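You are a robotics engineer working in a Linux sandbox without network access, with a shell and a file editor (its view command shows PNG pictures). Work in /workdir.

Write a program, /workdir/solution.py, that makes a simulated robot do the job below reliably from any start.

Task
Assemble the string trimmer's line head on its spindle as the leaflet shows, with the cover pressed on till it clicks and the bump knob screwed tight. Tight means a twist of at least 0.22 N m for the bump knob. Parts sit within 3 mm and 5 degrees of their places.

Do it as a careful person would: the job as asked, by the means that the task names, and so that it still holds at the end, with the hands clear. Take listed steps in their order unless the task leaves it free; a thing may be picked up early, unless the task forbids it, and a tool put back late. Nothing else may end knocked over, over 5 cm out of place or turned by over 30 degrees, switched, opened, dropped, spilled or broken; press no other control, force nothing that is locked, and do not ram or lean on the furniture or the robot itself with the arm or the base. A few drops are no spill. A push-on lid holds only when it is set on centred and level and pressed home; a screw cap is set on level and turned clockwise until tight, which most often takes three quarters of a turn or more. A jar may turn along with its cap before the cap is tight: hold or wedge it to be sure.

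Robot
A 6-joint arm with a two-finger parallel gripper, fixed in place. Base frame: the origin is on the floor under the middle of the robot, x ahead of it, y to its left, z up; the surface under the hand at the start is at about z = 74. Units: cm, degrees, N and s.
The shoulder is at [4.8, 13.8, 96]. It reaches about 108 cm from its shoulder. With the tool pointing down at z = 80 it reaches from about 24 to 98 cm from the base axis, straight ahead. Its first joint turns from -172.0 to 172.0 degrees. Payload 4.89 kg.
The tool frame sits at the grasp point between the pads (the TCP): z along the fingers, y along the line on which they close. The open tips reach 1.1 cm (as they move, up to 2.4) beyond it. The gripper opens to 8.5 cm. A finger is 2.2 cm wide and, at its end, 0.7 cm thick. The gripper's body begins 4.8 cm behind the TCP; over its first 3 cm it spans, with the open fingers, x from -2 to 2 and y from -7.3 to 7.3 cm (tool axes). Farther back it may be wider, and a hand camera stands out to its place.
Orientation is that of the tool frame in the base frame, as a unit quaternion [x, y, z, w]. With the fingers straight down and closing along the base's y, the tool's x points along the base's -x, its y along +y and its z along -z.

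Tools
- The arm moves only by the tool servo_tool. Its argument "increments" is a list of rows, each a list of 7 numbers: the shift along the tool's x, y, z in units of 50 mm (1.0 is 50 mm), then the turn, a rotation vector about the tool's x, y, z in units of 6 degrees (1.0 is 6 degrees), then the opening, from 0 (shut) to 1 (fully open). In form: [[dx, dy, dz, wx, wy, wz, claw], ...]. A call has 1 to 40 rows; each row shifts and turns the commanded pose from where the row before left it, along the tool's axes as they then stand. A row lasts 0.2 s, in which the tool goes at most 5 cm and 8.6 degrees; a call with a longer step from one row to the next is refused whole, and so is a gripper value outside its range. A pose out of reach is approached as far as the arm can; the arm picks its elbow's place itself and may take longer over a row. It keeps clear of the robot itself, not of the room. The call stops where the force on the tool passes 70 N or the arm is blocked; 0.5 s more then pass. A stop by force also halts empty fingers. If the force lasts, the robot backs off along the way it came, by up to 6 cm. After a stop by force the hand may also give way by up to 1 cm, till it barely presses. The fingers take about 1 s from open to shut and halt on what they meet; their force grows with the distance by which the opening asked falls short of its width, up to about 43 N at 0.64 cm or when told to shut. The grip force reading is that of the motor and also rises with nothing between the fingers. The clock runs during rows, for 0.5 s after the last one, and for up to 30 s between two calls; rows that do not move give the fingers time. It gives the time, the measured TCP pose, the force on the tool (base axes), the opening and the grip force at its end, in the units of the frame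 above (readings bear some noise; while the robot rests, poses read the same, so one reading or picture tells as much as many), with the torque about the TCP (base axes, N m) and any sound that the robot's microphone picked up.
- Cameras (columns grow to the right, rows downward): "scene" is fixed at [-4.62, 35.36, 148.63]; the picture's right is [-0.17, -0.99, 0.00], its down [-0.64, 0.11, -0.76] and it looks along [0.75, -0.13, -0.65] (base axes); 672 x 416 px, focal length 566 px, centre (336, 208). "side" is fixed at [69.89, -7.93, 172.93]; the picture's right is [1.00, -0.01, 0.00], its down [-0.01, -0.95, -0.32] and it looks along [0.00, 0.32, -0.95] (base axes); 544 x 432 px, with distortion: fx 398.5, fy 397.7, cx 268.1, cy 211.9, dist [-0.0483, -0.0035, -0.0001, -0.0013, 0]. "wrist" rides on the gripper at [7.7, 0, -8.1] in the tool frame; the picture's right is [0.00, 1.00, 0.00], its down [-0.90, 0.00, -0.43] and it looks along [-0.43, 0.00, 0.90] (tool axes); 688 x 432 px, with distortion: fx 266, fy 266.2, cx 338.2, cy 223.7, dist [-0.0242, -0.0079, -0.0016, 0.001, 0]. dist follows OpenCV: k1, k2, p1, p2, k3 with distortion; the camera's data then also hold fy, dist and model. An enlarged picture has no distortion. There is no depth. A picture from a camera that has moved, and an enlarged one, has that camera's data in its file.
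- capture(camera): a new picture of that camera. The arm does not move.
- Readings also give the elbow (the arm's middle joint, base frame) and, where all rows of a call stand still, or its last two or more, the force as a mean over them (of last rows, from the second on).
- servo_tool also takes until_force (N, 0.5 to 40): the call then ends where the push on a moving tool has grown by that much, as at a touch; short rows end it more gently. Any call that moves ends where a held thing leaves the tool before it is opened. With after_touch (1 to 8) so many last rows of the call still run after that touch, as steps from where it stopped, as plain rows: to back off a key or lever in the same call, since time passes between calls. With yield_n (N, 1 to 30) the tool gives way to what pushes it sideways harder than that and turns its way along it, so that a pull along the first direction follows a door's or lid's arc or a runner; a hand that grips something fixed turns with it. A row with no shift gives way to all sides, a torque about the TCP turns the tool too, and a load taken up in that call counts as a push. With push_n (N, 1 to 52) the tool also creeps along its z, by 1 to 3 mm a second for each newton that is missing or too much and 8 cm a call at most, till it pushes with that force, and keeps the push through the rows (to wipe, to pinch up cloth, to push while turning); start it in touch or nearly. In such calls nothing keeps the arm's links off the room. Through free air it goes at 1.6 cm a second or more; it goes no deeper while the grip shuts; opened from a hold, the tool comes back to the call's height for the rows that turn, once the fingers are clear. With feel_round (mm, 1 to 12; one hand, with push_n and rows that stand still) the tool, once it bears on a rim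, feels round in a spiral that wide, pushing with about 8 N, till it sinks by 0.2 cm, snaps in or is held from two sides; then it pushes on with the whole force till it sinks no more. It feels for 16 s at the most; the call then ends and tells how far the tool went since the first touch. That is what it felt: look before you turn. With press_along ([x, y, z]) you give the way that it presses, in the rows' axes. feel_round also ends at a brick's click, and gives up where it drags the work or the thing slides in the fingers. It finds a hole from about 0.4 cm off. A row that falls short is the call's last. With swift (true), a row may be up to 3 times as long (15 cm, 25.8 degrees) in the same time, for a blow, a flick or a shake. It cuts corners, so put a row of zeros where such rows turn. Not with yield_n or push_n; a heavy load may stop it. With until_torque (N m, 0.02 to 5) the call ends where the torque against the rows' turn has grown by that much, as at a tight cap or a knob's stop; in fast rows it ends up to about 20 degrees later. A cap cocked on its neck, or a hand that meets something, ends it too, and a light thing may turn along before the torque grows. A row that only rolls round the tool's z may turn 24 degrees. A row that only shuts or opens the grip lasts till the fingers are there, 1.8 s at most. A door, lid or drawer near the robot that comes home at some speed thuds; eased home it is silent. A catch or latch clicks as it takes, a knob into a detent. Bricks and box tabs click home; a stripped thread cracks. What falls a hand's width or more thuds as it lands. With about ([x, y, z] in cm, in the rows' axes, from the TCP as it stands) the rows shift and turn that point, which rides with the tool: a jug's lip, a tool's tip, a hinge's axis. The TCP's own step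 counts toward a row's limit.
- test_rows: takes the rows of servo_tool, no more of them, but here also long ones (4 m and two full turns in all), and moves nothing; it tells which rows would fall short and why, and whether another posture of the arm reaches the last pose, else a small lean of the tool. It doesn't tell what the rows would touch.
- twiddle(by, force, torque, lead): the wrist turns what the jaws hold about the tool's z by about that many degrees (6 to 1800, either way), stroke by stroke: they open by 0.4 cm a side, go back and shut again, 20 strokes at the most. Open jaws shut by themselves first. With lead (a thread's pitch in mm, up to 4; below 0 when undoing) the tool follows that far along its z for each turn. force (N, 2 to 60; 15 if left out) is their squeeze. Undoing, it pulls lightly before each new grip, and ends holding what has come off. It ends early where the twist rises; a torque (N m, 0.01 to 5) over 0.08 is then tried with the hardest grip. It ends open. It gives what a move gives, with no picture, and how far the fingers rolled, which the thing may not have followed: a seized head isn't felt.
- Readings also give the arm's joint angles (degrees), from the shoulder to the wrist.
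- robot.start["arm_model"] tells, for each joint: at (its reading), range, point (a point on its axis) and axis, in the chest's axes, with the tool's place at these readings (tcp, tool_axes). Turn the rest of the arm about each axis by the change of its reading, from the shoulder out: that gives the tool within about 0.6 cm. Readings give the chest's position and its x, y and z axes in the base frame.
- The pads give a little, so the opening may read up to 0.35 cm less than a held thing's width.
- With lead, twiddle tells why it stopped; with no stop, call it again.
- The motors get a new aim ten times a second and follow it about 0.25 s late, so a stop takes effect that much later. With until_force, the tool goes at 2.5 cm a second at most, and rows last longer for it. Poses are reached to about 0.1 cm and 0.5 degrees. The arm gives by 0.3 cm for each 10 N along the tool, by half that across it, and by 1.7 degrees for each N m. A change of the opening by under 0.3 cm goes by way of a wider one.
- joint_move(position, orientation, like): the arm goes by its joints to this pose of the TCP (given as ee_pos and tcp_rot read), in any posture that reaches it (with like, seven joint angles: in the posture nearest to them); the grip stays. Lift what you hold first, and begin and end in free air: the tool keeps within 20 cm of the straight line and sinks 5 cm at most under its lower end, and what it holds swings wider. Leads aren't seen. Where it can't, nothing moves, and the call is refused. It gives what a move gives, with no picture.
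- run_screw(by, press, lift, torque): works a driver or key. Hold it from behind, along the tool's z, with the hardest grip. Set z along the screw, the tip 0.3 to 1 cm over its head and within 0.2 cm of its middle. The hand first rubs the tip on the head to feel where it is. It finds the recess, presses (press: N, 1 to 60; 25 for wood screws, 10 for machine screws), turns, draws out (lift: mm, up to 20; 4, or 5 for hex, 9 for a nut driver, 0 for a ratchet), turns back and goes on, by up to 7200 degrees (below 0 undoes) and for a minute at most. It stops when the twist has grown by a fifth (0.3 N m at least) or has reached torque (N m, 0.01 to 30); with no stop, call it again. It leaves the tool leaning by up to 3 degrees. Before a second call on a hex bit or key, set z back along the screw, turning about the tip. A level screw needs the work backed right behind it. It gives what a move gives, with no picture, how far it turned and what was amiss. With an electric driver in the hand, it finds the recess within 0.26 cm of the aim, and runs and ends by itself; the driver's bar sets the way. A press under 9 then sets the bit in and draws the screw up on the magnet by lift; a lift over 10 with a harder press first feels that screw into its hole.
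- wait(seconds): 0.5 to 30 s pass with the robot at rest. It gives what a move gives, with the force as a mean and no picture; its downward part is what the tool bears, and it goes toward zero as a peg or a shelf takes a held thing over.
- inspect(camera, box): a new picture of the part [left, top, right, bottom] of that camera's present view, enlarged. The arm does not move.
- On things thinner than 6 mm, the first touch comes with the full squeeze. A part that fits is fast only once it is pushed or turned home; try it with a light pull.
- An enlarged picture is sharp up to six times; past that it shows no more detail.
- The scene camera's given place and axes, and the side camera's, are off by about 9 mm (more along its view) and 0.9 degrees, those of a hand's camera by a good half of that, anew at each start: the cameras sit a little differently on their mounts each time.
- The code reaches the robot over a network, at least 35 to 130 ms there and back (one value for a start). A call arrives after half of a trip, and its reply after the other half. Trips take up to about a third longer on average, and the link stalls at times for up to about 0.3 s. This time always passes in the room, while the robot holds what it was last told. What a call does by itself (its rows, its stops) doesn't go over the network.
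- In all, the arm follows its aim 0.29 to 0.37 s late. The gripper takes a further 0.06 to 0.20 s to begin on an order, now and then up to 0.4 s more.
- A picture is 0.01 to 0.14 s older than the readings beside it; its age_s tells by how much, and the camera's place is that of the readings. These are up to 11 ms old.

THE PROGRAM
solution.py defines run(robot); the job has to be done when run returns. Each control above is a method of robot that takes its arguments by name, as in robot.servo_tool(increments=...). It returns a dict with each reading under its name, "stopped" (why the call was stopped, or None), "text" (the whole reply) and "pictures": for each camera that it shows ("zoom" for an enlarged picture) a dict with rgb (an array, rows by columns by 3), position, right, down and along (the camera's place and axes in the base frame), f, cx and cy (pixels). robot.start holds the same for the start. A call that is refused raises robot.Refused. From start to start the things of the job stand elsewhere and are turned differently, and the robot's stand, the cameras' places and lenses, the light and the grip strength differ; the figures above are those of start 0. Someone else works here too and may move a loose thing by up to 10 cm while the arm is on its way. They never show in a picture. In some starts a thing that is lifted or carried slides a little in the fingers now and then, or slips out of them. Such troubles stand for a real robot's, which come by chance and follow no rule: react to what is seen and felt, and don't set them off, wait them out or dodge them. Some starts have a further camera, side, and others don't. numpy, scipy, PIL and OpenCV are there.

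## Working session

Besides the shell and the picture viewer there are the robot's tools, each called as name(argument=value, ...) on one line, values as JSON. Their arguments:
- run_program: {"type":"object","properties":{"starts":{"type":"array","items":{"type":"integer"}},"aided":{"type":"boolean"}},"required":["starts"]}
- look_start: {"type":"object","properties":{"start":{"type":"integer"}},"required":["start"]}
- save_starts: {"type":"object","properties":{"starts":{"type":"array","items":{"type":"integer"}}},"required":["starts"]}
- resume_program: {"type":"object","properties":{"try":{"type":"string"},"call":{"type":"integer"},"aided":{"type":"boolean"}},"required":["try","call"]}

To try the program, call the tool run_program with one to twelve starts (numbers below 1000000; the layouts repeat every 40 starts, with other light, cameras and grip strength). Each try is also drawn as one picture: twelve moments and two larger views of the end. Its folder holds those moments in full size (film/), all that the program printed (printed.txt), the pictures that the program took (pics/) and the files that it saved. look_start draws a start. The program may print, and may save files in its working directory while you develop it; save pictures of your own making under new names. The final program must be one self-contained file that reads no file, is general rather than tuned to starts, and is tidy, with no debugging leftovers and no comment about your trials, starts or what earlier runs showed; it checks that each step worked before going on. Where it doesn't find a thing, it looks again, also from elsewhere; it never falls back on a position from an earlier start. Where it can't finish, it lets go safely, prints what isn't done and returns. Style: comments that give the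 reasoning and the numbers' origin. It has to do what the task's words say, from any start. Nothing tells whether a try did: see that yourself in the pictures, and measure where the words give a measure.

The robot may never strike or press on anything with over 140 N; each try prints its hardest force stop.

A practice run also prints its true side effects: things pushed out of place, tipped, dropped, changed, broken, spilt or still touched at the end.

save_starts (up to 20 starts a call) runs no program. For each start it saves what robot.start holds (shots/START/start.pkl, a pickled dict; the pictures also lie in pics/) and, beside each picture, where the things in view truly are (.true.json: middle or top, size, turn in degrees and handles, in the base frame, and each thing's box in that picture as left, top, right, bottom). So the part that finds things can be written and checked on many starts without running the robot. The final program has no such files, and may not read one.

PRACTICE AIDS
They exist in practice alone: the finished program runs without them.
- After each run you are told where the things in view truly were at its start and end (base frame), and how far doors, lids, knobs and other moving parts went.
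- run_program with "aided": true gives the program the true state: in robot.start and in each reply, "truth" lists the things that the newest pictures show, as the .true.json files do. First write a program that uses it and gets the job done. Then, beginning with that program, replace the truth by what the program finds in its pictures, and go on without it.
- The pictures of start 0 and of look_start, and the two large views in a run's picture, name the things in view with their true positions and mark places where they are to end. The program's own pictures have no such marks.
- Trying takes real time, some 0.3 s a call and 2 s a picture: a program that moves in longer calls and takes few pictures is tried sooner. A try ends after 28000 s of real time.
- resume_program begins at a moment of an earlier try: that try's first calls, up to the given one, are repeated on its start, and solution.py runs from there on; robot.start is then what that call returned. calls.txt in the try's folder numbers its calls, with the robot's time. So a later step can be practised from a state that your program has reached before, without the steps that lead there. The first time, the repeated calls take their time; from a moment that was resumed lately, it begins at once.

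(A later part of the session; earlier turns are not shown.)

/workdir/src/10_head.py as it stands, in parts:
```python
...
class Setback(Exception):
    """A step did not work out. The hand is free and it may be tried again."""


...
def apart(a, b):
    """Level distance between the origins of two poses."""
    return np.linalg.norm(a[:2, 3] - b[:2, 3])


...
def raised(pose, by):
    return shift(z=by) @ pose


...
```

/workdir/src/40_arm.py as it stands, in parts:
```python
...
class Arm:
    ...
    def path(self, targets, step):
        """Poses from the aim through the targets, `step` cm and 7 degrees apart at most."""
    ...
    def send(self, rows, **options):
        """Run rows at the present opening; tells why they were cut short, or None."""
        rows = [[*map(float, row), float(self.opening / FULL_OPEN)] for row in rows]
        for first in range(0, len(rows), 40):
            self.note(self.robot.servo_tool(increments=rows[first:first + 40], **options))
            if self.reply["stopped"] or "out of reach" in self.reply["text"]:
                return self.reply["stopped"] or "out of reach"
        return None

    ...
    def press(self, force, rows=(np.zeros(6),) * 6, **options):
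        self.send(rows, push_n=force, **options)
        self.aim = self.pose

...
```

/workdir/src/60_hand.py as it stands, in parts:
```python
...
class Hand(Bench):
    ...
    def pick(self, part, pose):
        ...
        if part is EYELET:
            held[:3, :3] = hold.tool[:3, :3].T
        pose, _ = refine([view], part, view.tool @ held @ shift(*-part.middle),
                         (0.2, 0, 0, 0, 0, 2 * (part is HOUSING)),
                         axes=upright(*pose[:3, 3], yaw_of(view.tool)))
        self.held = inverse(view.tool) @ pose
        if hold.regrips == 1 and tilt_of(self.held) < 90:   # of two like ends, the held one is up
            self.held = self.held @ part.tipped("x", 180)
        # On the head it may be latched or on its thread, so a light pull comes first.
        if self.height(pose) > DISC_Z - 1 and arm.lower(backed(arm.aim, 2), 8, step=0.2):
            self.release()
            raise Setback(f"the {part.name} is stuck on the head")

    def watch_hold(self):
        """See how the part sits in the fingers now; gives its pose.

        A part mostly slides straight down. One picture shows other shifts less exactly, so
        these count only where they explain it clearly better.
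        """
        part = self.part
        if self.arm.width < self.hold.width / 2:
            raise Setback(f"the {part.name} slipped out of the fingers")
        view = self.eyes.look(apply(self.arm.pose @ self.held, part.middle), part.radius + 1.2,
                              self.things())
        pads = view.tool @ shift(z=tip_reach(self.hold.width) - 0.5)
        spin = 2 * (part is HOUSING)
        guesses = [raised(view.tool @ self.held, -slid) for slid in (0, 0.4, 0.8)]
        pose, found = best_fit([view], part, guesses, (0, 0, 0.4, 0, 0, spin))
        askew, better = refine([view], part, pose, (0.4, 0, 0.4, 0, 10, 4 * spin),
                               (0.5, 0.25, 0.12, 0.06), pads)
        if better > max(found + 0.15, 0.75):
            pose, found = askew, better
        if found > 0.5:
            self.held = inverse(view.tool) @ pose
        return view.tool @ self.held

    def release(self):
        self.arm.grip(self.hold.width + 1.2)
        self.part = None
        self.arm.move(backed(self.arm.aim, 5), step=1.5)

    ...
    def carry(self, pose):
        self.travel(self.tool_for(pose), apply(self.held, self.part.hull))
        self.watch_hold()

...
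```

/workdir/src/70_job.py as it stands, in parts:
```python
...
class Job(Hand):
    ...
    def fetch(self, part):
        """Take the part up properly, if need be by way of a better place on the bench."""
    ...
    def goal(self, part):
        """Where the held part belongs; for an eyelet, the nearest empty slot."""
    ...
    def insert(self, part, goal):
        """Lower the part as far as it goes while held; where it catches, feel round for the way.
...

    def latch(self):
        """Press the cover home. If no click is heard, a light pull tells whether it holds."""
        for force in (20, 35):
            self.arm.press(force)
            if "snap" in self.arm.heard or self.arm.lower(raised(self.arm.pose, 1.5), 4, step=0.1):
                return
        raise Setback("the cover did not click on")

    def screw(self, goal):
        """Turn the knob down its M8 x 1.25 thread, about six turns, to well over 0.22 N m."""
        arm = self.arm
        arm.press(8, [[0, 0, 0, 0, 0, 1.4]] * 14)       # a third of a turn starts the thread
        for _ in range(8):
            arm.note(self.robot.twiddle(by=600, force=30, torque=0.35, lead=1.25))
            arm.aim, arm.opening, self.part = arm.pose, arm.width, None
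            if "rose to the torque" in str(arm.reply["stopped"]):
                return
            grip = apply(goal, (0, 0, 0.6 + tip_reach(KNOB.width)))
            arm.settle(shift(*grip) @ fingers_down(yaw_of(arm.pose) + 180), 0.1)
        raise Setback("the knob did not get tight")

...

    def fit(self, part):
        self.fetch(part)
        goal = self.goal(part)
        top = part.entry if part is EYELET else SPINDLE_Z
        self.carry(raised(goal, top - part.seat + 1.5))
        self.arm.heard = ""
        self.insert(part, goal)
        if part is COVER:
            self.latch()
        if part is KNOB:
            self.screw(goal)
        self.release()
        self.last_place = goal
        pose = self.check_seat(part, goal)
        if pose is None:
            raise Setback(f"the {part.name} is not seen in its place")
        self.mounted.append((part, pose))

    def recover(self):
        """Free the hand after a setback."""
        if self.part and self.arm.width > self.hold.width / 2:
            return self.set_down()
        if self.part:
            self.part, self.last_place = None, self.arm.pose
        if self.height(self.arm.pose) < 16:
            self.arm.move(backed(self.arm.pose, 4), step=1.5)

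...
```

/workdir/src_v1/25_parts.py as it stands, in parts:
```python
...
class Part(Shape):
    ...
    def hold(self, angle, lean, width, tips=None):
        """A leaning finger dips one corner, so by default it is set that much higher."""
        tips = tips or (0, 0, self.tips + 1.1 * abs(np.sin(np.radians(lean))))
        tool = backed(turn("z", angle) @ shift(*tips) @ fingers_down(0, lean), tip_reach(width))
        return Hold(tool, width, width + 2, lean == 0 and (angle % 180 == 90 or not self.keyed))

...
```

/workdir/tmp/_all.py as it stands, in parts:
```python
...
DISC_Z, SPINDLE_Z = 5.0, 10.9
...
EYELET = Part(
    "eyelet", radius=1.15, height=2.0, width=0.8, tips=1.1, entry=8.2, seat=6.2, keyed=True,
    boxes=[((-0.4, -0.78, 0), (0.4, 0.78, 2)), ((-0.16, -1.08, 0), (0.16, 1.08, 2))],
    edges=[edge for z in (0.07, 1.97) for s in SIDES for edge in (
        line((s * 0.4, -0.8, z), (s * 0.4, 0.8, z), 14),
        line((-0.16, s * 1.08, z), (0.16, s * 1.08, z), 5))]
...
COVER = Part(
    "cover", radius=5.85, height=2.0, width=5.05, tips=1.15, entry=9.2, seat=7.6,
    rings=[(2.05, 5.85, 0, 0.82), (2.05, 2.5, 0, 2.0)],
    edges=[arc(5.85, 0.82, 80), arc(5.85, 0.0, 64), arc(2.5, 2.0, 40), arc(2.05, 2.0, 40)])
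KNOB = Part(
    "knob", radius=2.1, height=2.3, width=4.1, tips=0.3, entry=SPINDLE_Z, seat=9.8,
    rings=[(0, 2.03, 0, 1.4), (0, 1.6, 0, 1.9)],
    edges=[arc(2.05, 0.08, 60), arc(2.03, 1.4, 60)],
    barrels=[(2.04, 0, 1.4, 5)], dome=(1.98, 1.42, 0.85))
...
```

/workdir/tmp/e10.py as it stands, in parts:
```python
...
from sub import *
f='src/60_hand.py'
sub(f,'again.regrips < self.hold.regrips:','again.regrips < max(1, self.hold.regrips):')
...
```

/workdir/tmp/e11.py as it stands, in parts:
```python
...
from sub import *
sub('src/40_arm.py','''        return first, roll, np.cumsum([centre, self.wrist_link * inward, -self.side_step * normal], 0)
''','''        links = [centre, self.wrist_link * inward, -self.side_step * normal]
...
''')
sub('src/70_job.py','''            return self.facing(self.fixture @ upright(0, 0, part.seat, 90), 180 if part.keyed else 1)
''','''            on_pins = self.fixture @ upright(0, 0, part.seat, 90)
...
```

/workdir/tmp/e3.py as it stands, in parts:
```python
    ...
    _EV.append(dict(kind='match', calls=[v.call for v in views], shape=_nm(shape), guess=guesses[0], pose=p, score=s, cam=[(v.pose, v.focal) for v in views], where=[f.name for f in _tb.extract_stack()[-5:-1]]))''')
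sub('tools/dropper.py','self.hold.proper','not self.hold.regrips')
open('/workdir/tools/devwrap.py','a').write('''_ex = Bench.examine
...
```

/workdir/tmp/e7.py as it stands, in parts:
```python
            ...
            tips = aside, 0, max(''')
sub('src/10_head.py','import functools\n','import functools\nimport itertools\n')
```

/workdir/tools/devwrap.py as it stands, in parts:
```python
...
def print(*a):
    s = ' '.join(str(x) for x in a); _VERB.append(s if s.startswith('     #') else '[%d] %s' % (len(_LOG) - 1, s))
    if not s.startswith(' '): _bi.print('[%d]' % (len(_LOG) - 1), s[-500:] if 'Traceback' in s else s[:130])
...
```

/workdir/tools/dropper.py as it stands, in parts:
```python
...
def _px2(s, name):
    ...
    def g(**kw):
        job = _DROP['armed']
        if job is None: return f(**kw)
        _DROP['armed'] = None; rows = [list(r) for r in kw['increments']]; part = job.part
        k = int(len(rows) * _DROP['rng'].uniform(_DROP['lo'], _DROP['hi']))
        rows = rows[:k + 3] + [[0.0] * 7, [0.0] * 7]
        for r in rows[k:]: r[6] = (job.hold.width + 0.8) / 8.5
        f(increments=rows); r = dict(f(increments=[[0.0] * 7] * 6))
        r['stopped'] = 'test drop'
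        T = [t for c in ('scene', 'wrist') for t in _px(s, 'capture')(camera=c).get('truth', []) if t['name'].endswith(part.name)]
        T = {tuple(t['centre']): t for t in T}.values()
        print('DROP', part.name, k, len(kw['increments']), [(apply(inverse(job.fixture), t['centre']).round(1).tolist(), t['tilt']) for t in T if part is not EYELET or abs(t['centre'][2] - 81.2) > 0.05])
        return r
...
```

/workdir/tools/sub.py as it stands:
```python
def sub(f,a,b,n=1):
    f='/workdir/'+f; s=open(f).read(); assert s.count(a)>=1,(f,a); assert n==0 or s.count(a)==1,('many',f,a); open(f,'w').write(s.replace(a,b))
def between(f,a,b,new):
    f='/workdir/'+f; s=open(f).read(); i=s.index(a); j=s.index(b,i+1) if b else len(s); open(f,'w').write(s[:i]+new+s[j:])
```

run_program(starts=[120,123])

```text
start 120: the program ran to its end; ended at 607 s after 224 calls; force stops 0; side effects: none; picture: runs/034_start120/film.png
truly, at the start (base frame, cm): line head housing middle [49.9, 53.3, 76.1], turned -137.0 degrees; line eyelet middle [43.3, 29.8, 75.0], turned -74.0 degrees; line eyelet middle [56.4, 48.3, 75.0], turned -54.0 degrees; feed spring middle [58.6, 25.0, 74.7], turned 82.0 degrees; wound line spool middle [80.5, 3.8, 76.0], turned -39.0 degrees; spool cover middle [84.0, 23.7, 75.0], turned -58.0 degrees; bump knob middle [67.5, 11.9, 75.1], turned -142.0 degrees
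truly, at the end (base frame, cm): line head housing middle [68.6, 27.6, 81.1], turned 134.0 degrees; line eyelet middle [72.0, 24.0, 81.2], turned -47.0 degrees; line eyelet middle [65.2, 31.3, 81.2], turned -46.0 degrees; feed spring middle [68.5, 27.6, 80.1], turned 83.0 degrees; wound line spool middle [68.6, 27.6, 81.8], turned -41.0 degrees; spool cover middle [68.6, 27.6, 82.6], turned -60.0 degrees; bump knob middle [68.6, 27.6, 84.9], turned -170.0 degrees; leaflet middle [92.3, 47.5, 87.3], turned -46.0 degrees
[184] LATCH
[186] latched
[223] The line head is assembled, with the cover latched and the knob tight.
[224] cpu 22.6 calls 225 time 607.2

start 123: the program ran to its end; ended at 642 s after 299 calls; force stops 0; side effects: none; picture: runs/034_start123/film.png
truly, at the start (base frame, cm): line head housing middle [21.2, 63.6, 76.1], turned 0.0 degrees; line eyelet middle [39.2, 54.8, 75.0], turned -96.0 degrees; line eyelet middle [1.0, 53.7, 75.0], turned -149.0 degrees; feed spring middle [17.9, 50.6, 74.7], turned -111.0 degrees; wound line spool middle [68.2, 65.6, 76.0], turned 163.0 degrees; spool cover middle [50.5, 66.0, 75.0], turned -125.0 degrees; bump knob middle [46.0, 51.8, 75.1], turned -100.0 degrees; throttle cable guide middle [-11.4, 57.1, 74.9], turned 5.0 degrees; vibration damper middle [-12.5, 65.5, 74.9], turned 0.0 degrees; handle thumb screw middle [-11.8, 75.0, 76.3], turned 0.0 degrees
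truly, at the end (base frame, cm): line head housing middle [34.0, 63.1, 81.1], turned -1.0 degrees; line eyelet middle [39.0, 63.0, 81.2], turned 179.0 degrees; feed spring middle [34.1, 63.1, 80.1], turned -110.0 degrees; wound line spool middle [34.1, 63.1, 81.8], turned 165.0 degrees; spool cover middle [34.0, 63.1, 82.6], turned -129.0 degrees; bump knob middle [34.0, 63.0, 84.9], turned -132.0 degrees; leaflet middle [38.2, 90.8, 87.3], turned 1.0 degrees
[86] Trying again: a move was cut short (stopped in row 9: the held thing left the tool; the commanded pose is now the measured one)
[140] Trying again: a move was cut short (stopped in row 8: the held thing left the tool; the commanded pose is now the measured one)
[208] Trying again: the spool is not where it was seen
[259] LATCH
[261] latched
[298] The line head is assembled, with the cover latched and the knob tight.
[299] cpu 52.9 calls 300 time 641.7
```

```bash
cd /workdir && for s in 120 123; do grep -A4 "LATCH" runs/034_start$s/verbose.txt | cut -c1-260; head -3 runs/034_start$s/verbose.txt | cut -c1-200; done; head -12 runs/034_start123/calls.txt | cut -c1-100
```

```text
[184] LATCH
     #185 t322 servo {'push_n': 20} [68.63, 27.63, 84.64] F [-4.0, -0.8, 19.2] w 5.02 {'mean force': [-4.35, -1.02, 16.05]}
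     #186 t324 servo {'until_force': 4} [68.63, 27.63, 84.64] F [0.5, 0.8, 0.8] w 5.02 {'stopped': "stopped in row 3: the force on the tool changed by as much as was asked; the commanded pose now lies on the row's line, as far along as the tool got"}
[186] latched
[192]    seat cover [ 0.02 -0.01 -0.02] 0.92 True
[20]  CAL True (68.48 27.68 73.89 y45.1 t0.0) []
[26]  leaflet ['(21.56 -2.54 0.00 y-0.8 t28.0)']
[26]  FIT housing
[259] LATCH
     #260 t407 servo {'push_n': 20} [33.98, 63.11, 84.82] F [-3.1, -4.9, 17.8] w 5.13 {'mean force': [-3.19, -5.63, 15.63]}
     #261 t408 servo {'until_force': 4} [33.98, 63.1, 84.83] F [0.1, -0.9, -0.5] w 5.13 {'stopped': "stopped in row 2: the force on the tool changed by as much as was asked; the commanded pose now lies on the row's line, as far along as the tool got"}
[261] latched
[267]    seat cover [ 0.01  0.06 -0.03] 0.84 True
[20]  CAL True (33.97 63.06 73.95 y90.1 t0.0) []
[26]  leaflet ['(18.48 -4.49 0.00 y1.4 t28.0)']
[26]  FIT housing
1 4.5 s servo_tool
2 4.5 s capture
3 9.2 s servo_tool
4 9.2 s inspect
5 9.3 s inspect
6 13.3 s servo_tool
7 13.4 s inspect
8 13.5 s inspect
9 18.8 s servo_tool
10 18.8 s inspect
11 18.9 s inspect
12 22.7 s servo_tool
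```

View /workdir/runs/034_start123/film.png

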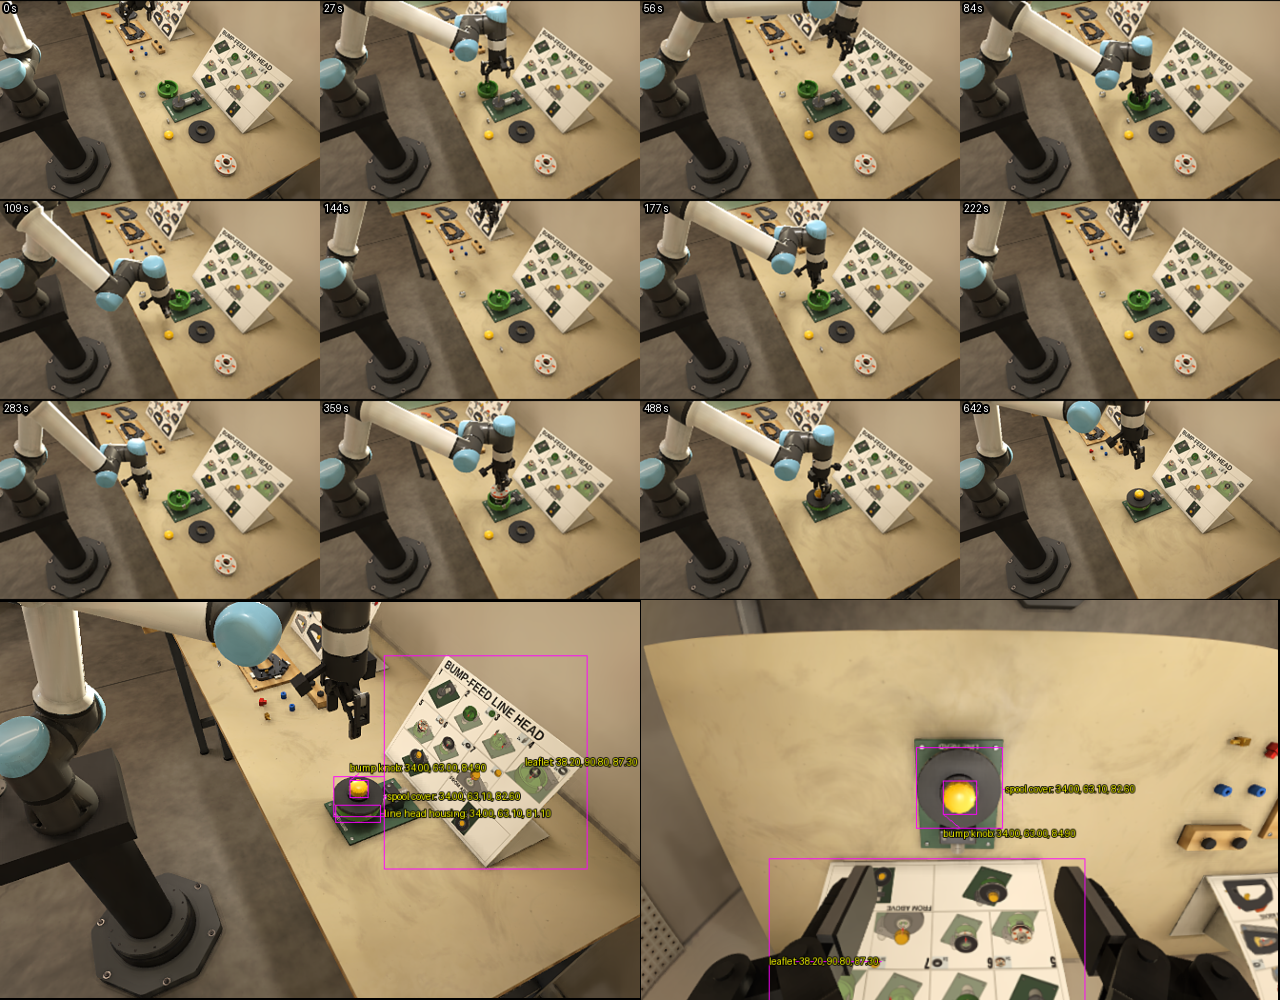

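```bash
cd /workdir && cat > solution.py <<'EOF'
import numpy as np
def run(robot):
    for i in range(14):
        r = robot.servo_tool(increments=[[0,0,-0.15/5,0,0,0,0],[0]*7,[0]*7,[0]*7])
        print(i, r['ee_pos'], r['mean force'], r['gripper_width'], r.get('heard'), r['stopped'])
    robot.capture(camera='wrist')
EOF
```

```text
(no output)
```

resume_program(try="034_start120", call=185)

```text
start 120: the program ran to its end; ended at 345 s after 15 calls; force stops 0; side effects: lh cover is still touched; picture: runs/035_start120/film.png
truly, at the start (base frame, cm): line head housing middle [49.9, 53.3, 76.1], turned -137.0 degrees; line eyelet middle [43.3, 29.8, 75.0], turned -74.0 degrees; line eyelet middle [56.4, 48.3, 75.0], turned -54.0 degrees; feed spring middle [58.6, 25.0, 74.7], turned 82.0 degrees; wound line spool middle [80.5, 3.8, 76.0], turned -39.0 degrees; spool cover middle [84.0, 23.7, 75.0], turned -58.0 degrees; bump knob middle [67.5, 11.9, 75.1], turned -142.0 degrees
truly, at the end (base frame, cm): line head housing middle [68.6, 27.6, 82.2], turned 133.0 degrees; line eyelet middle [72.0, 23.9, 82.3], turned -47.0 degrees; line eyelet middle [65.2, 31.2, 82.3], turned -47.0 degrees; feed spring middle [68.6, 27.6, 81.2], turned 83.0 degrees; wound line spool middle [68.7, 27.5, 82.9], turned -41.0 degrees; spool cover middle [68.6, 27.6, 83.7], turned -60.0 degrees; bump knob middle [67.5, 11.9, 75.1], turned -142.0 degrees; leaflet middle [92.3, 47.5, 87.3], turned -46.0 degrees
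0 [68.65, 27.61, 84.65] [-2.56, 0.92, 16.07] 4.98 None None
1 [68.65, 27.61, 84.65] [-1.93, 1.61, 12.75] 4.98 None None
2 [68.65, 27.61, 84.65] [-2.92, -0.83, 11.15] 4.98 None None
3 [68.65, 27.62, 84.65] [-2.07, -0.63, 7.13] 4.98 None None
4 [68.65, 27.62, 84.65] [-0.76, -0.15, 2.64] 4.98 None None
5 [68.65, 27.62, 84.66] [-0.27, 0.1, 0.5] 4.98 None None
6 [68.66, 27.65, 84.79] [0.15, -0.3, -2.3] 4.98 None None
7 [68.66, 27.66, 84.9] [-0.12, 0.27, -2.39] 4.98 None None
8 [68.63, 27.6, 85.01] [-0.17, 0.04, -2.63] 4.98 None None
9 [68.63, 27.6, 85.12] [0.03, 0.18, -2.43] 4.98 None None
10 [68.61, 27.6, 85.25] [-0.01, -0.21, -2.17] 4.98 None None
11 [68.64, 27.61, 85.47] [-0.05, -0.13, -2.64] 4.98 None None
12 [68.62, 27.62, 85.59] [-0.23, 0.17, -2.19] 4.98 None None
13 [68.69, 27.58, 85.8] [-0.5, 0.15, -2.45] 4.98 None None
```

```bash
cd /workdir && grep -h -B12 "left the tool" runs/0[23]*/verbose.txt | grep -E "FIT|servo.*left the tool|twidd.*left the tool" | cut -c1-150 | tail -50; python - <<'EOF'
import sys; sys.path.insert(0,'/workdir/tools')
import pickle,glob,numpy as np
for f in sorted(glob.glob('/workdir/runs/0*/log.pkl')):
    try: L,E=pickle.load(open(f,'rb'))
    except Exception: continue
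    for i,(n,k,r) in enumerate(L):
        if 'left the tool' in str(r.get('stopped')):
            j=max(j for j in range(i) if L[j][0]=='servo_tool' and len(L[j][1]['increments'])==1 and L[j][1]['increments'][0][6]==0) if any(L[j][0]=='servo_tool' and len(L[j][1]['increments'])==1 and L[j][1]['increments'][0][6]==0 for j in range(i)) else i
            print(f[14:26],i,'held w',L[j][2]['gripper_width'],'now',r['gripper_width'],'opts',[a for a in k if a!='increments'])
EOF
```

```text
[129]  FIT spool
     #141 t239 servo {} [77.83, 8.99, 83.96] F [-0.1, 0.3, -0.1] w 0.0 {'stopped': 'stopped in row 8: the held thing left the tool; the commanded pose
[63]  FIT eyelet
     #74 t121 servo {} [47.34, 35.66, 82.77] F [-0.6, 0.4, 0.9] w 0.01 {'stopped': 'stopped in row 12: the held thing left the tool; the commanded pos
[79]  FIT eyelet
     #89 t145 servo {} [39.09, 53.52, 82.37] F [-0.3, 0.1, 0.0] w 0.0 {'stopped': 'stopped in row 1: the held thing left the tool; the commanded pose 
[194]  FIT cover
     #203 t335 servo {} [42.44, 64.46, 89.15] F [0.1, -0.2, 0.3] w 0.01 {'stopped': 'stopped in row 10: the held thing left the tool; the commanded po
     #231 t353 servo {} [38.87, 69.83, 86.57] F [-1.3, -0.3, 0.3] w 0.0 {'stopped': 'stopped in row 16: the held thing left the tool; the commanded po
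[60]  FIT eyelet
     #86 t135 servo {} [49.19, 56.88, 82.71] F [-0.6, 0.3, -0.1] w 0.0 {'stopped': 'stopped in row 9: the held thing left the tool; the commanded pose
[130]  FIT eyelet
     #140 t210 servo {} [50.59, 55.98, 82.83] F [-0.6, 0.4, -1.7] w 0.0 {'stopped': 'stopped in row 8: the held thing left the tool; the commanded pos
014_start3/l 54 held w 2.39 now 0.0 opts []
015_start3/l 173 held w 2.2 now 0.0 opts []
016_start3/l 62 held w 2.42 now 0.0 opts []
017_start9/l 150 held w 5.13 now 0.0 opts []
018_start13/ 90 held w 0.79 now 0.0 opts []
018_start3/l 197 held w 4.12 now 0.0 opts []
018_start41/ 130 held w 3.36 now 0.0 opts []
018_start41/ 211 held w 5.19 now 0.02 opts []
018_start41/ 238 held w 5.21 now 0.01 opts []
018_start42/ 157 held w 3.67 now 0.0 opts []
018_start43/ 116 held w 0.78 now 0.01 opts []
018_start43/ 199 held w 3.68 now 0.02 opts []
018_start44/ 55 held w 2.38 now 0.0 opts []
018_start45/ 180 held w 3.78 now 0.01 opts []
018_start46/ 98 held w 2.2 now 0.03 opts []
018_start6/l 105 held w 0.8 now 0.0 opts []
019_start51/ 172 held w 3.49 now 0.0 opts []
019_start51/ 264 held w 5.07 now 0.02 opts []
032_start80/ 141 held w 3.77 now 0.0 opts []
032_start82/ 74 held w 0.8 now 0.01 opts []
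032_start83/ 89 held w 2.2 now 0.0 opts []
032_start83/ 203 held w 5.15 now 0.01 opts []
033_start98/ 231 held w 4.11 now 0.0 opts []
034_start123 86 held w 0.77 now 0.0 opts []
034_start123 140 held w 0.78 now 0.0 opts []
```

```bash
cd /workdir && cat > tmp/e12.py <<'EOF'
import sys; sys.path.insert(0,'/workdir/tools')
from sub import *
sub('src/10_head.py','''    """A step did not work out. The hand is free and it may be tried again."""
''','''    """A step did not work out, but may be tried again."""


class Slipped(Setback):
    def __init__(self):
        super().__init__("the part slipped out of the fingers")
''')
sub('src/40_arm.py','''            if self.reply["stopped"] or "out of reach" in self.reply["text"]:
''','''            if "left the tool" in str(self.reply["stopped"]):
                self.aim = self.pose
                raise Slipped()
            if self.reply["stopped"] or "out of reach" in self.reply["text"]:
''')
sub('src/60_hand.py','''        if self.arm.width < self.hold.width / 2:
            raise Setback(f"the {part.name} slipped out of the fingers")
''','''        if not self.holding():
            raise Slipped()
''')
sub('src/60_hand.py','''    def watch_hold(self):
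''','''    def holding(self):
        return self.part is not None and self.arm.width > self.hold.width / 2

    def watch_hold(self):
''')
sub('src/60_hand.py','On the head it may be latched or on its thread','On the head it may be jammed or on its thread')
between('src/70_job.py','    def latch(self):','    def screw(','''    def latch(self):
        """Press the cover home. It clicks at about 5 N, so it often has by now."""
        for force in (20, 35):
            self.arm.press(force)
            if "snap" in self.arm.heard:
                return
        raise Setback("the cover did not click on")

''')
between('src/70_job.py','    def fit(self, part):','        self.last_place = goal','''    def mount(self, part, goal):
        top = part.entry if part is EYELET else SPINDLE_Z
        self.carry(raised(goal, top - part.seat + 1.5))
        self.insert(part, goal)
        if part is COVER:
            self.latch()
        if part is KNOB:
            self.screw(goal)
        self.release()

    def fit(self, part):
        self.fetch(part)
        goal, self.arm.heard = self.goal(part), ""
        try:
            self.mount(part, goal)
        except Slipped:
            # From right over its place it may have dropped in, which the check will show.
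            needs_hand = part is KNOB or part is COVER and "snap" not in self.arm.heard
            if needs_hand or apart(self.arm.pose, goal) > 4:
                raise
            self.recover()
''')
sub('src/70_job.py','''        if self.part and self.arm.width > self.hold.width / 2:
''','''        if self.holding():
''')
sub('tools/dropper.py',"r['stopped'] = 'test drop'","r['stopped'] = 'test drop: left the tool'")
EOF
python tmp/e12.py; echo "
_DROP.update(p=0.6, lo=0.99, hi=1.0)
MOST_TRIES = 3" > tools/late.py; python build.py devwrap dropper late
```

```text
1564 lines
```

run_program(starts=[121,124,125,127], aided=true)

```text
start 121: the program ran to its end; ended at 764 s after 499 calls; force stops 0; side effects: none; picture: runs/036_start121/film.png
truly, at the start (base frame, cm): line head housing middle [54.8, 46.6, 76.1], turned 44.0 degrees; line eyelet middle [51.9, 26.8, 75.0], turned 121.0 degrees; line eyelet middle [36.1, 43.3, 75.0], turned 43.0 degrees; feed spring middle [85.1, 35.6, 74.7], turned -28.0 degrees; wound line spool middle [86.8, 18.9, 76.0], turned 41.0 degrees; spool cover middle [105.6, 11.2, 75.0], turned 33.0 degrees; bump knob middle [75.3, 4.9, 75.1], turned 69.0 degrees
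truly, at the end (base frame, cm): line head housing middle [68.6, 27.5, 81.1], turned -45.0 degrees; line eyelet middle [61.7, 30.2, 75.8], turned 132.0 degrees; line eyelet middle [65.1, 31.0, 81.2], turned -45.0 degrees; feed spring middle [85.1, 35.6, 74.7], turned -28.0 degrees; wound line spool middle [86.8, 18.9, 76.0], turned 41.0 degrees; spool cover middle [105.6, 11.2, 75.0], turned 33.0 degrees; bump knob middle [75.3, 4.9, 75.1], turned 69.0 degrees; leaflet middle [90.4, 53.0, 87.3], turned -42.0 degrees
[53] Trying again: the housing is not where it was seen
[117] DROP eyelet 13 14 [([-3.1, 6.7, 1.9], 0), ([-11.9, 34.1, 1.1], 0)]
[126] Trying again: the eyelet is not seen in its place
[234] examine eyelet [-6.1 -6.2  1. ] t0 -> [-4.6 -6.2  0.1] t69 [0.32, 0.51, 0.73, 0.52, 0.55, 0.48]
[255] Trying again: the hand cannot get at the eyelet
[463] examine eyelet [-5.8 -0.7  4. ] t0 -> [-5.1 -0.7  3.1] t18 [0.4, 0.46, 0.63, 0.49, 0.53, 0.47]
[465] Trying again: the eyelet is not where it was seen
[498] Gave up: OpenCV(4.12.0) /io/opencv/modules/imgproc/src/drawing.cpp:2404: error: (-215:Assertion failed) points.checkVector(2, CV_3
[499] cpu 277.2 calls 500 time 763.8

start 124: the program ran to its end; ended at 1082 s after 595 calls; force stops 0; side effects: none; picture: runs/036_start124/film.png
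truly, at the start (base frame, cm): line head housing middle [4.6, 69.7, 76.1], turned -167.0 degrees; line eyelet middle [25.4, 80.8, 75.0], turned 54.0 degrees; line eyelet middle [1.0, 52.1, 75.0], turned 13.0 degrees; feed spring middle [21.0, 75.7, 74.7], turned -109.0 degrees; wound line spool middle [73.8, 61.8, 76.0], turned 129.0 degrees; spool cover middle [63.4, 78.3, 75.0], turned 45.0 degrees; bump knob middle [32.2, 59.2, 75.1], turned 139.0 degrees
truly, at the end (base frame, cm): line head housing middle [39.0, 68.0, 81.1], turned 180.0 degrees; line eyelet middle [34.0, 68.1, 81.2], turned 1.0 degrees; line eyelet middle [43.9, 68.0, 81.2], turned 0.0 degrees; feed spring middle [39.0, 68.0, 80.1], turned -96.0 degrees; wound line spool middle [39.0, 68.0, 81.8], turned 137.0 degrees; spool cover middle [39.0, 68.0, 82.6], turned 111.0 degrees; bump knob middle [39.0, 68.0, 84.9], turned 129.0 degrees
truly, parts that move: left bar clamp release button slides from 0 (shut) to 5 (open) mm: -0 at the start, -0 to -0 on the way, -0 at the end; left bar clamp sliding jaw slides from 200 (shut) to -100 (open) mm: -0 at the start, -0 to -0 on the way, -0 at the end
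[55] Trying again: the part slipped out of the fingers
[109] DROP eyelet 14 15 [([-16.0, 37.9, 1.1], 0)]
[127] DROP eyelet 27 28 [([0.3, -11.1, 0.5], 90)]
[136] Trying again: the eyelet is not seen in its place
[240] examine eyelet [  0.2 -11.    0.4] t90 -> [  0.3 -11.    0.4] t88 [0.64, 0.75, 0.97, 0.85, 0.79, 0.83]
[242] Trying again: the eyelet is not where it was seen
[346] examine eyelet [ -7.5 -12.3   0.4] t90 -> [ -7.6 -12.3   0.4] t91 [0.61, 0.75, 0.96, 0.83, 0.82, 0.79]
[394] DROP spring 16 17 [([-0.1, -0.1, 6.2], 0)]
[423] Trying again: the part slipped out of the fingers
[478] Trying again: the part slipped out of the fingers
[541] examine cover [-0.3 -0.3  6.5] t20 -> [ 0.1 -0.4  9.1] t8 [0.72, 0.62, 0.54, 0.43, 0.52]
[594] The line head is assembled, with the cover latched and the knob tight.
[595] cpu 202.6 calls 596 time 1082.2

start 125: the program ran to its end; ended at 643 s after 280 calls; force stops 0; side effects: none; picture: runs/036_start125/film.png
truly, at the start (base frame, cm): line head housing middle [38.4, 52.0, 76.1], turned 65.0 degrees; line eyelet middle [52.0, 38.6, 75.0], turned -157.0 degrees; line eyelet middle [50.1, 43.0, 75.0], turned -176.0 degrees; feed spring middle [54.0, 55.6, 74.7], turned 144.0 degrees; wound line spool middle [79.6, -4.0, 76.0], turned -78.0 degrees; spool cover middle [92.8, 16.4, 75.0], turned 34.0 degrees; bump knob middle [76.7, 26.5, 75.1], turned 142.0 degrees
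truly, at the end (base frame, cm): line head housing middle [58.0, 31.1, 81.1], turned 135.0 degrees; line eyelet middle [54.5, 34.7, 81.2], turned -45.0 degrees; line eyelet middle [61.6, 27.6, 81.2], turned 134.0 degrees; feed spring middle [58.1, 31.2, 80.1], turned 121.0 degrees; wound line spool middle [58.1, 31.1, 81.8], turned -79.0 degrees; spool cover middle [58.0, 31.1, 82.6], turned 33.0 degrees; bump knob middle [58.0, 31.1, 84.9], turned 125.0 degrees; leaflet middle [79.5, 51.3, 87.3], turned -48.0 degrees
truly, parts that move: left bar clamp sliding jaw slides from 200 (shut) to -100 (open) mm: -0 at the start, -0 to -0 on the way, -0 at the end
[57] DROP housing 20 21 [([-0.2, 0.0, 7.2], 0)]
[75] DROP eyelet 10 11 [([0.9, 9.5, 1.1], 0), ([-18.4, 8.3, 1.1], 180)]
[84] Trying again: the eyelet is not seen in its place
[135] DROP eyelet 17 18 []
[142] Trying again: the spring is not where it was seen
[173] DROP spring 14 15 [([-0.1, 0.0, 6.2], 0)]
[245] DROP knob 15 16 [([9.4, -15.3, 1.2], 0)]
[245] Trying again: the part slipped out of the fingers
[279] The line head is assembled, with the cover latched and the knob tight.
[280] cpu 50.2 calls 281 time 642.6

start 127: the program ran to its end; ended at 964 s after 481 calls; force stops 0; side effects: none; picture: runs/036_start127/film.png
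truly, at the start (base frame, cm): line head housing middle [59.1, 27.8, 76.1], turned -87.0 degrees; line eyelet middle [50.5, 39.6, 75.0], turned -109.0 degrees; line eyelet middle [46.5, 51.7, 75.0], turned 50.0 degrees; feed spring middle [76.5, 41.7, 74.7], turned -141.0 degrees; wound line spool middle [87.7, -2.5, 76.0], turned -45.0 degrees; spool cover middle [86.5, 15.0, 75.0], turned -143.0 degrees; bump knob middle [76.2, 8.0, 75.1], turned -9.0 degrees
truly, at the end (base frame, cm): line head housing middle [75.6, 27.6, 81.1], turned -45.0 degrees; line eyelet middle [72.1, 31.1, 81.2], turned -45.0 degrees; line eyelet middle [79.2, 24.1, 81.2], turned 136.0 degrees; feed spring middle [75.6, 27.5, 80.1], turned 130.0 degrees; wound line spool middle [75.5, 27.6, 81.8], turned -41.0 degrees; spool cover middle [75.6, 27.6, 82.6], turned -145.0 degrees; bump knob middle [75.7, 27.6, 85.7], turned -5.0 degrees; leaflet middle [101.3, 42.4, 87.3], turned -59.0 degrees
truly, parts that move: left bar clamp sliding jaw slides from 200 (shut) to -100 (open) mm: -0 at the start, -0 to -0 on the way, -0 at the end
[50] DROP housing 15 16 [([0.1, -0.0, 7.1], 0)]
[66] DROP eyelet 17 18 [([-3.5, 37.6, 1.0], 0)]
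[128] DROP spool 22 23 [([-0.0, -0.0, 7.8], 0)]
[144] DROP cover 15 16 [([0.0, -0.1, 8.7], 0)]
[144] Trying again: the part slipped out of the fingers
[206] examine cover [-0.5  0.1  6.5] t30 -> [0.  0.  8.7] t0 [0.68, 0.65, 0.89, 0.92, 0.81]
[239] DROP knob 16 17 [([0.1, -0.0, 11.7], 0)]
[239] Trying again: the part slipped out of the fingers
[240] Trying again: the part slipped out of the fingers
[480] Gave up: the knob was not found. Not done: knob.
[481] cpu 266.7 calls 482 time 963.9
```

```bash
cd /workdir && cat tools/lib.py; grep -n "examine\|survey" runs/036_start121/verbose.txt | cut -c1-150 | head -30
```

```text
import glob, sys, pickle, json, os
import numpy as np
from PIL import Image
np.set_printoptions(precision=3,suppress=True,linewidth=180)
SRC=''.join(open(f).read() for f in sorted(glob.glob('/workdir/src/[0-9]*.py')))
open('/workdir/tmp/_all.py','w').write(SRC)
exec(compile(SRC,'/workdir/tmp/_all.py','exec'))
def shots():
    for i in sorted(int(x) for x in os.listdir('/workdir/shots')):
        s=pickle.load(open(f'/workdir/shots/{i}/start.pkl','rb')); th={}
        for f in glob.glob(f'/workdir/shots/{i}/pics/*.true.json'):
            for t in json.load(open(f))['things']: th[(t['name'],tuple(t['centre']))]=t
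        yield i,s,list(th.values())
def overlay(view,items,text=''):
    im=view.rgb.copy()
    for shape,pose in items:
        for u in view.outline(shape,pose)[1]: cv2.circle(im,(int(u[0]*16),int(u[1]*16)),14,(255,0,255),-1,cv2.LINE_AA,4)
    cv2.putText(im,text,(4,22),0,0.8,(0,0,0),4); cv2.putText(im,text,(4,22),0,0.8,(0,255,255),2)
    return im
def sheet(ims,cols,w,out='/workdir/tmp/a.png'):
    ims=[cv2.resize(i,(w,int(w*i.shape[0]/i.shape[1])),interpolation=cv2.INTER_AREA) for i in ims]; h=min(max(i.shape[0] for i in ims),int(w*1.1))
    M=np.zeros((h*((len(ims)+cols-1)//cols),w*cols,3),np.uint8)
    for k,i in enumerate(ims): i=i[:h]; M[k//cols*h:k//cols*h+i.shape[0],k%cols*w:k%cols*w+w]=i
    Image.fromarray(M).save(out)
class Run:
    def __init__(s,d):
        s.d=d if d.startswith('/') else '/workdir/runs/'+d; s.log,s.ev=pickle.load(open(s.d+'/log.pkl','rb')); s.name=os.path.basename(s.d)
        c=[e for e in s.ev if e['kind']=='cal']
        if c: s.mount,s.fix=c[0]['mount'],c[0]['fix']
        s.pics=[i for i,(n,k,r) in enumerate(s.log) if i and r['pictures']]
        s.files=sorted((f for f in glob.glob(s.d+'/pics/*.png') if '/000_' not in f),key=lambda f:int(os.path.basename(f).split('_')[0]))[-len(s.pics):]; assert len(s.files)==len(s.pics),(len(s.files),len(s.pics))
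    def pic(s,i,cam=None):
        P=s.log[i][2]['pictures']; cam=cam or list(P)[0]; p=dict(P[cam]); p['rgb']=np.array(Image.open(s.files[s.pics.index(i)] if i else f'{s.d}/pics/000_{cam}.png').convert('RGB')); return p
    def reading(s,i):
        while 'ee_pos' not in s.log[i][2]: i-=1
        return s.log[i][2]
    def view(s,i):
        v=View(s.pic(i),s.mount); v.tool=v.given@inverse(CAMERA); v.width=s.reading(i)['gripper_width']; v.screens.append((hand_shape(v.width),v.tool)); v.call=i; return v
    def truth(s):
        th={}
        for n,k,r in s.log:
            for t in r.get('truth',[]): th[t['name'],tuple(t['centre'])]=t
        return list(th.values())
def runs(*pats): return [Run(d) for p in pats for d in sorted(glob.glob('/workdir/runs/'+p),key=lambda d:(d.split('_')[0],int(d.split('start')[1])))]
SH=dict(housing=HOUSING,eyelet=EYELET,spring=SPRING,spool=SPOOL,cover=COVER,knob=KNOB,fixture=FIXTURE)
TN={'line head housing':HOUSING,'line eyelet':EYELET,'feed spring':SPRING,'wound line spool':SPOOL,'spool cover':COVER,'bump knob':KNOB}
def P_(p): return '(%.2f %.2f %.2f y%.1f t%.1f)' % (*p[:3, 3], yaw_of(p), tilt_of(p))
4:[51]    survey 27 calls housing(4,23) eyelet(-12,11) eyelet(-12,34) spool(7,-19) knob(-11,-21) spring(17,-6) cover(15,-38)
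8:[82]    survey 28 calls housing(11,23) eyelet(-12,11) eyelet(-12,34) spool(7,-19) knob(-11,-21) spring(17,-6) cover(15,-38)
27:[224]    survey 98 calls eyelet(-12,34) spool(7,-19) knob(-11,-21) spring(17,-6) cover(15,-38)
28:[234] examine eyelet [-6.1 -6.2  1. ] t0 -> [-4.6 -6.2  0.1] t69 [0.32, 0.51, 0.73, 0.52, 0.55, 0.48]
41:[355]    survey 100 calls spool(7,-19) knob(-11,-21) spring(17,-6) cover(15,-38)
42:[365]    examine eyelet [  3.  -19.9   1. ] t0 -> [  4.1 -20.5   2.1] t106 [0.51, 0.46, 0.44, 0.35, 0.32, 0.23]
43:[393]    examine eyelet [-1.9  4.6  9. ] t0 -> [-3.1  3.9  6.9] t4 [0.37, 0.42, 0.31, 0.27, 0.38, 0.12]
44:[403]    examine eyelet [ 4.2 -2.9  9. ] t0 -> [ 3.6 -3.5  7.2] t3 [0.42, 0.52, 0.42, 0.29, 0.4, 0.14]
45:[413]    examine eyelet [-2.1 -4.7  9. ] t0 -> [-2.2 -4.4  6.9] t5 [0.43, 0.41, 0.54, 0.24, 0.34, 0.18]
46:[423]    examine eyelet [-5.2 -2.5  6.5] t0 -> [-4.4 -2.4  5.8] t4 [0.31, 0.47, 0.67, 0.21, 0.62, 0.08]
47:[433]    examine eyelet [-6.3 -0.1  9. ] t0 -> [-4.9 -0.1  6.8] t2 [0.34, 0.42, 0.67, 0.26, 0.4, 0.18]
48:[443]    examine eyelet [-5.5  1.2  4. ] t0 -> [-5.3  0.7  3.7] t20 [0.4, 0.45, 0.53, 0.35, 0.45, 0.38]
49:[453]    examine eyelet [-6.   0.5  6.5] t0 -> [-4.9  0.9  6.2] t2 [0.33, 0.48, 0.36, 0.24, 0.41, 0.09]
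50:[463] examine eyelet [-5.8 -0.7  4. ] t0 -> [-5.1 -0.7  3.1] t18 [0.4, 0.46, 0.63, 0.49, 0.53, 0.47]
```

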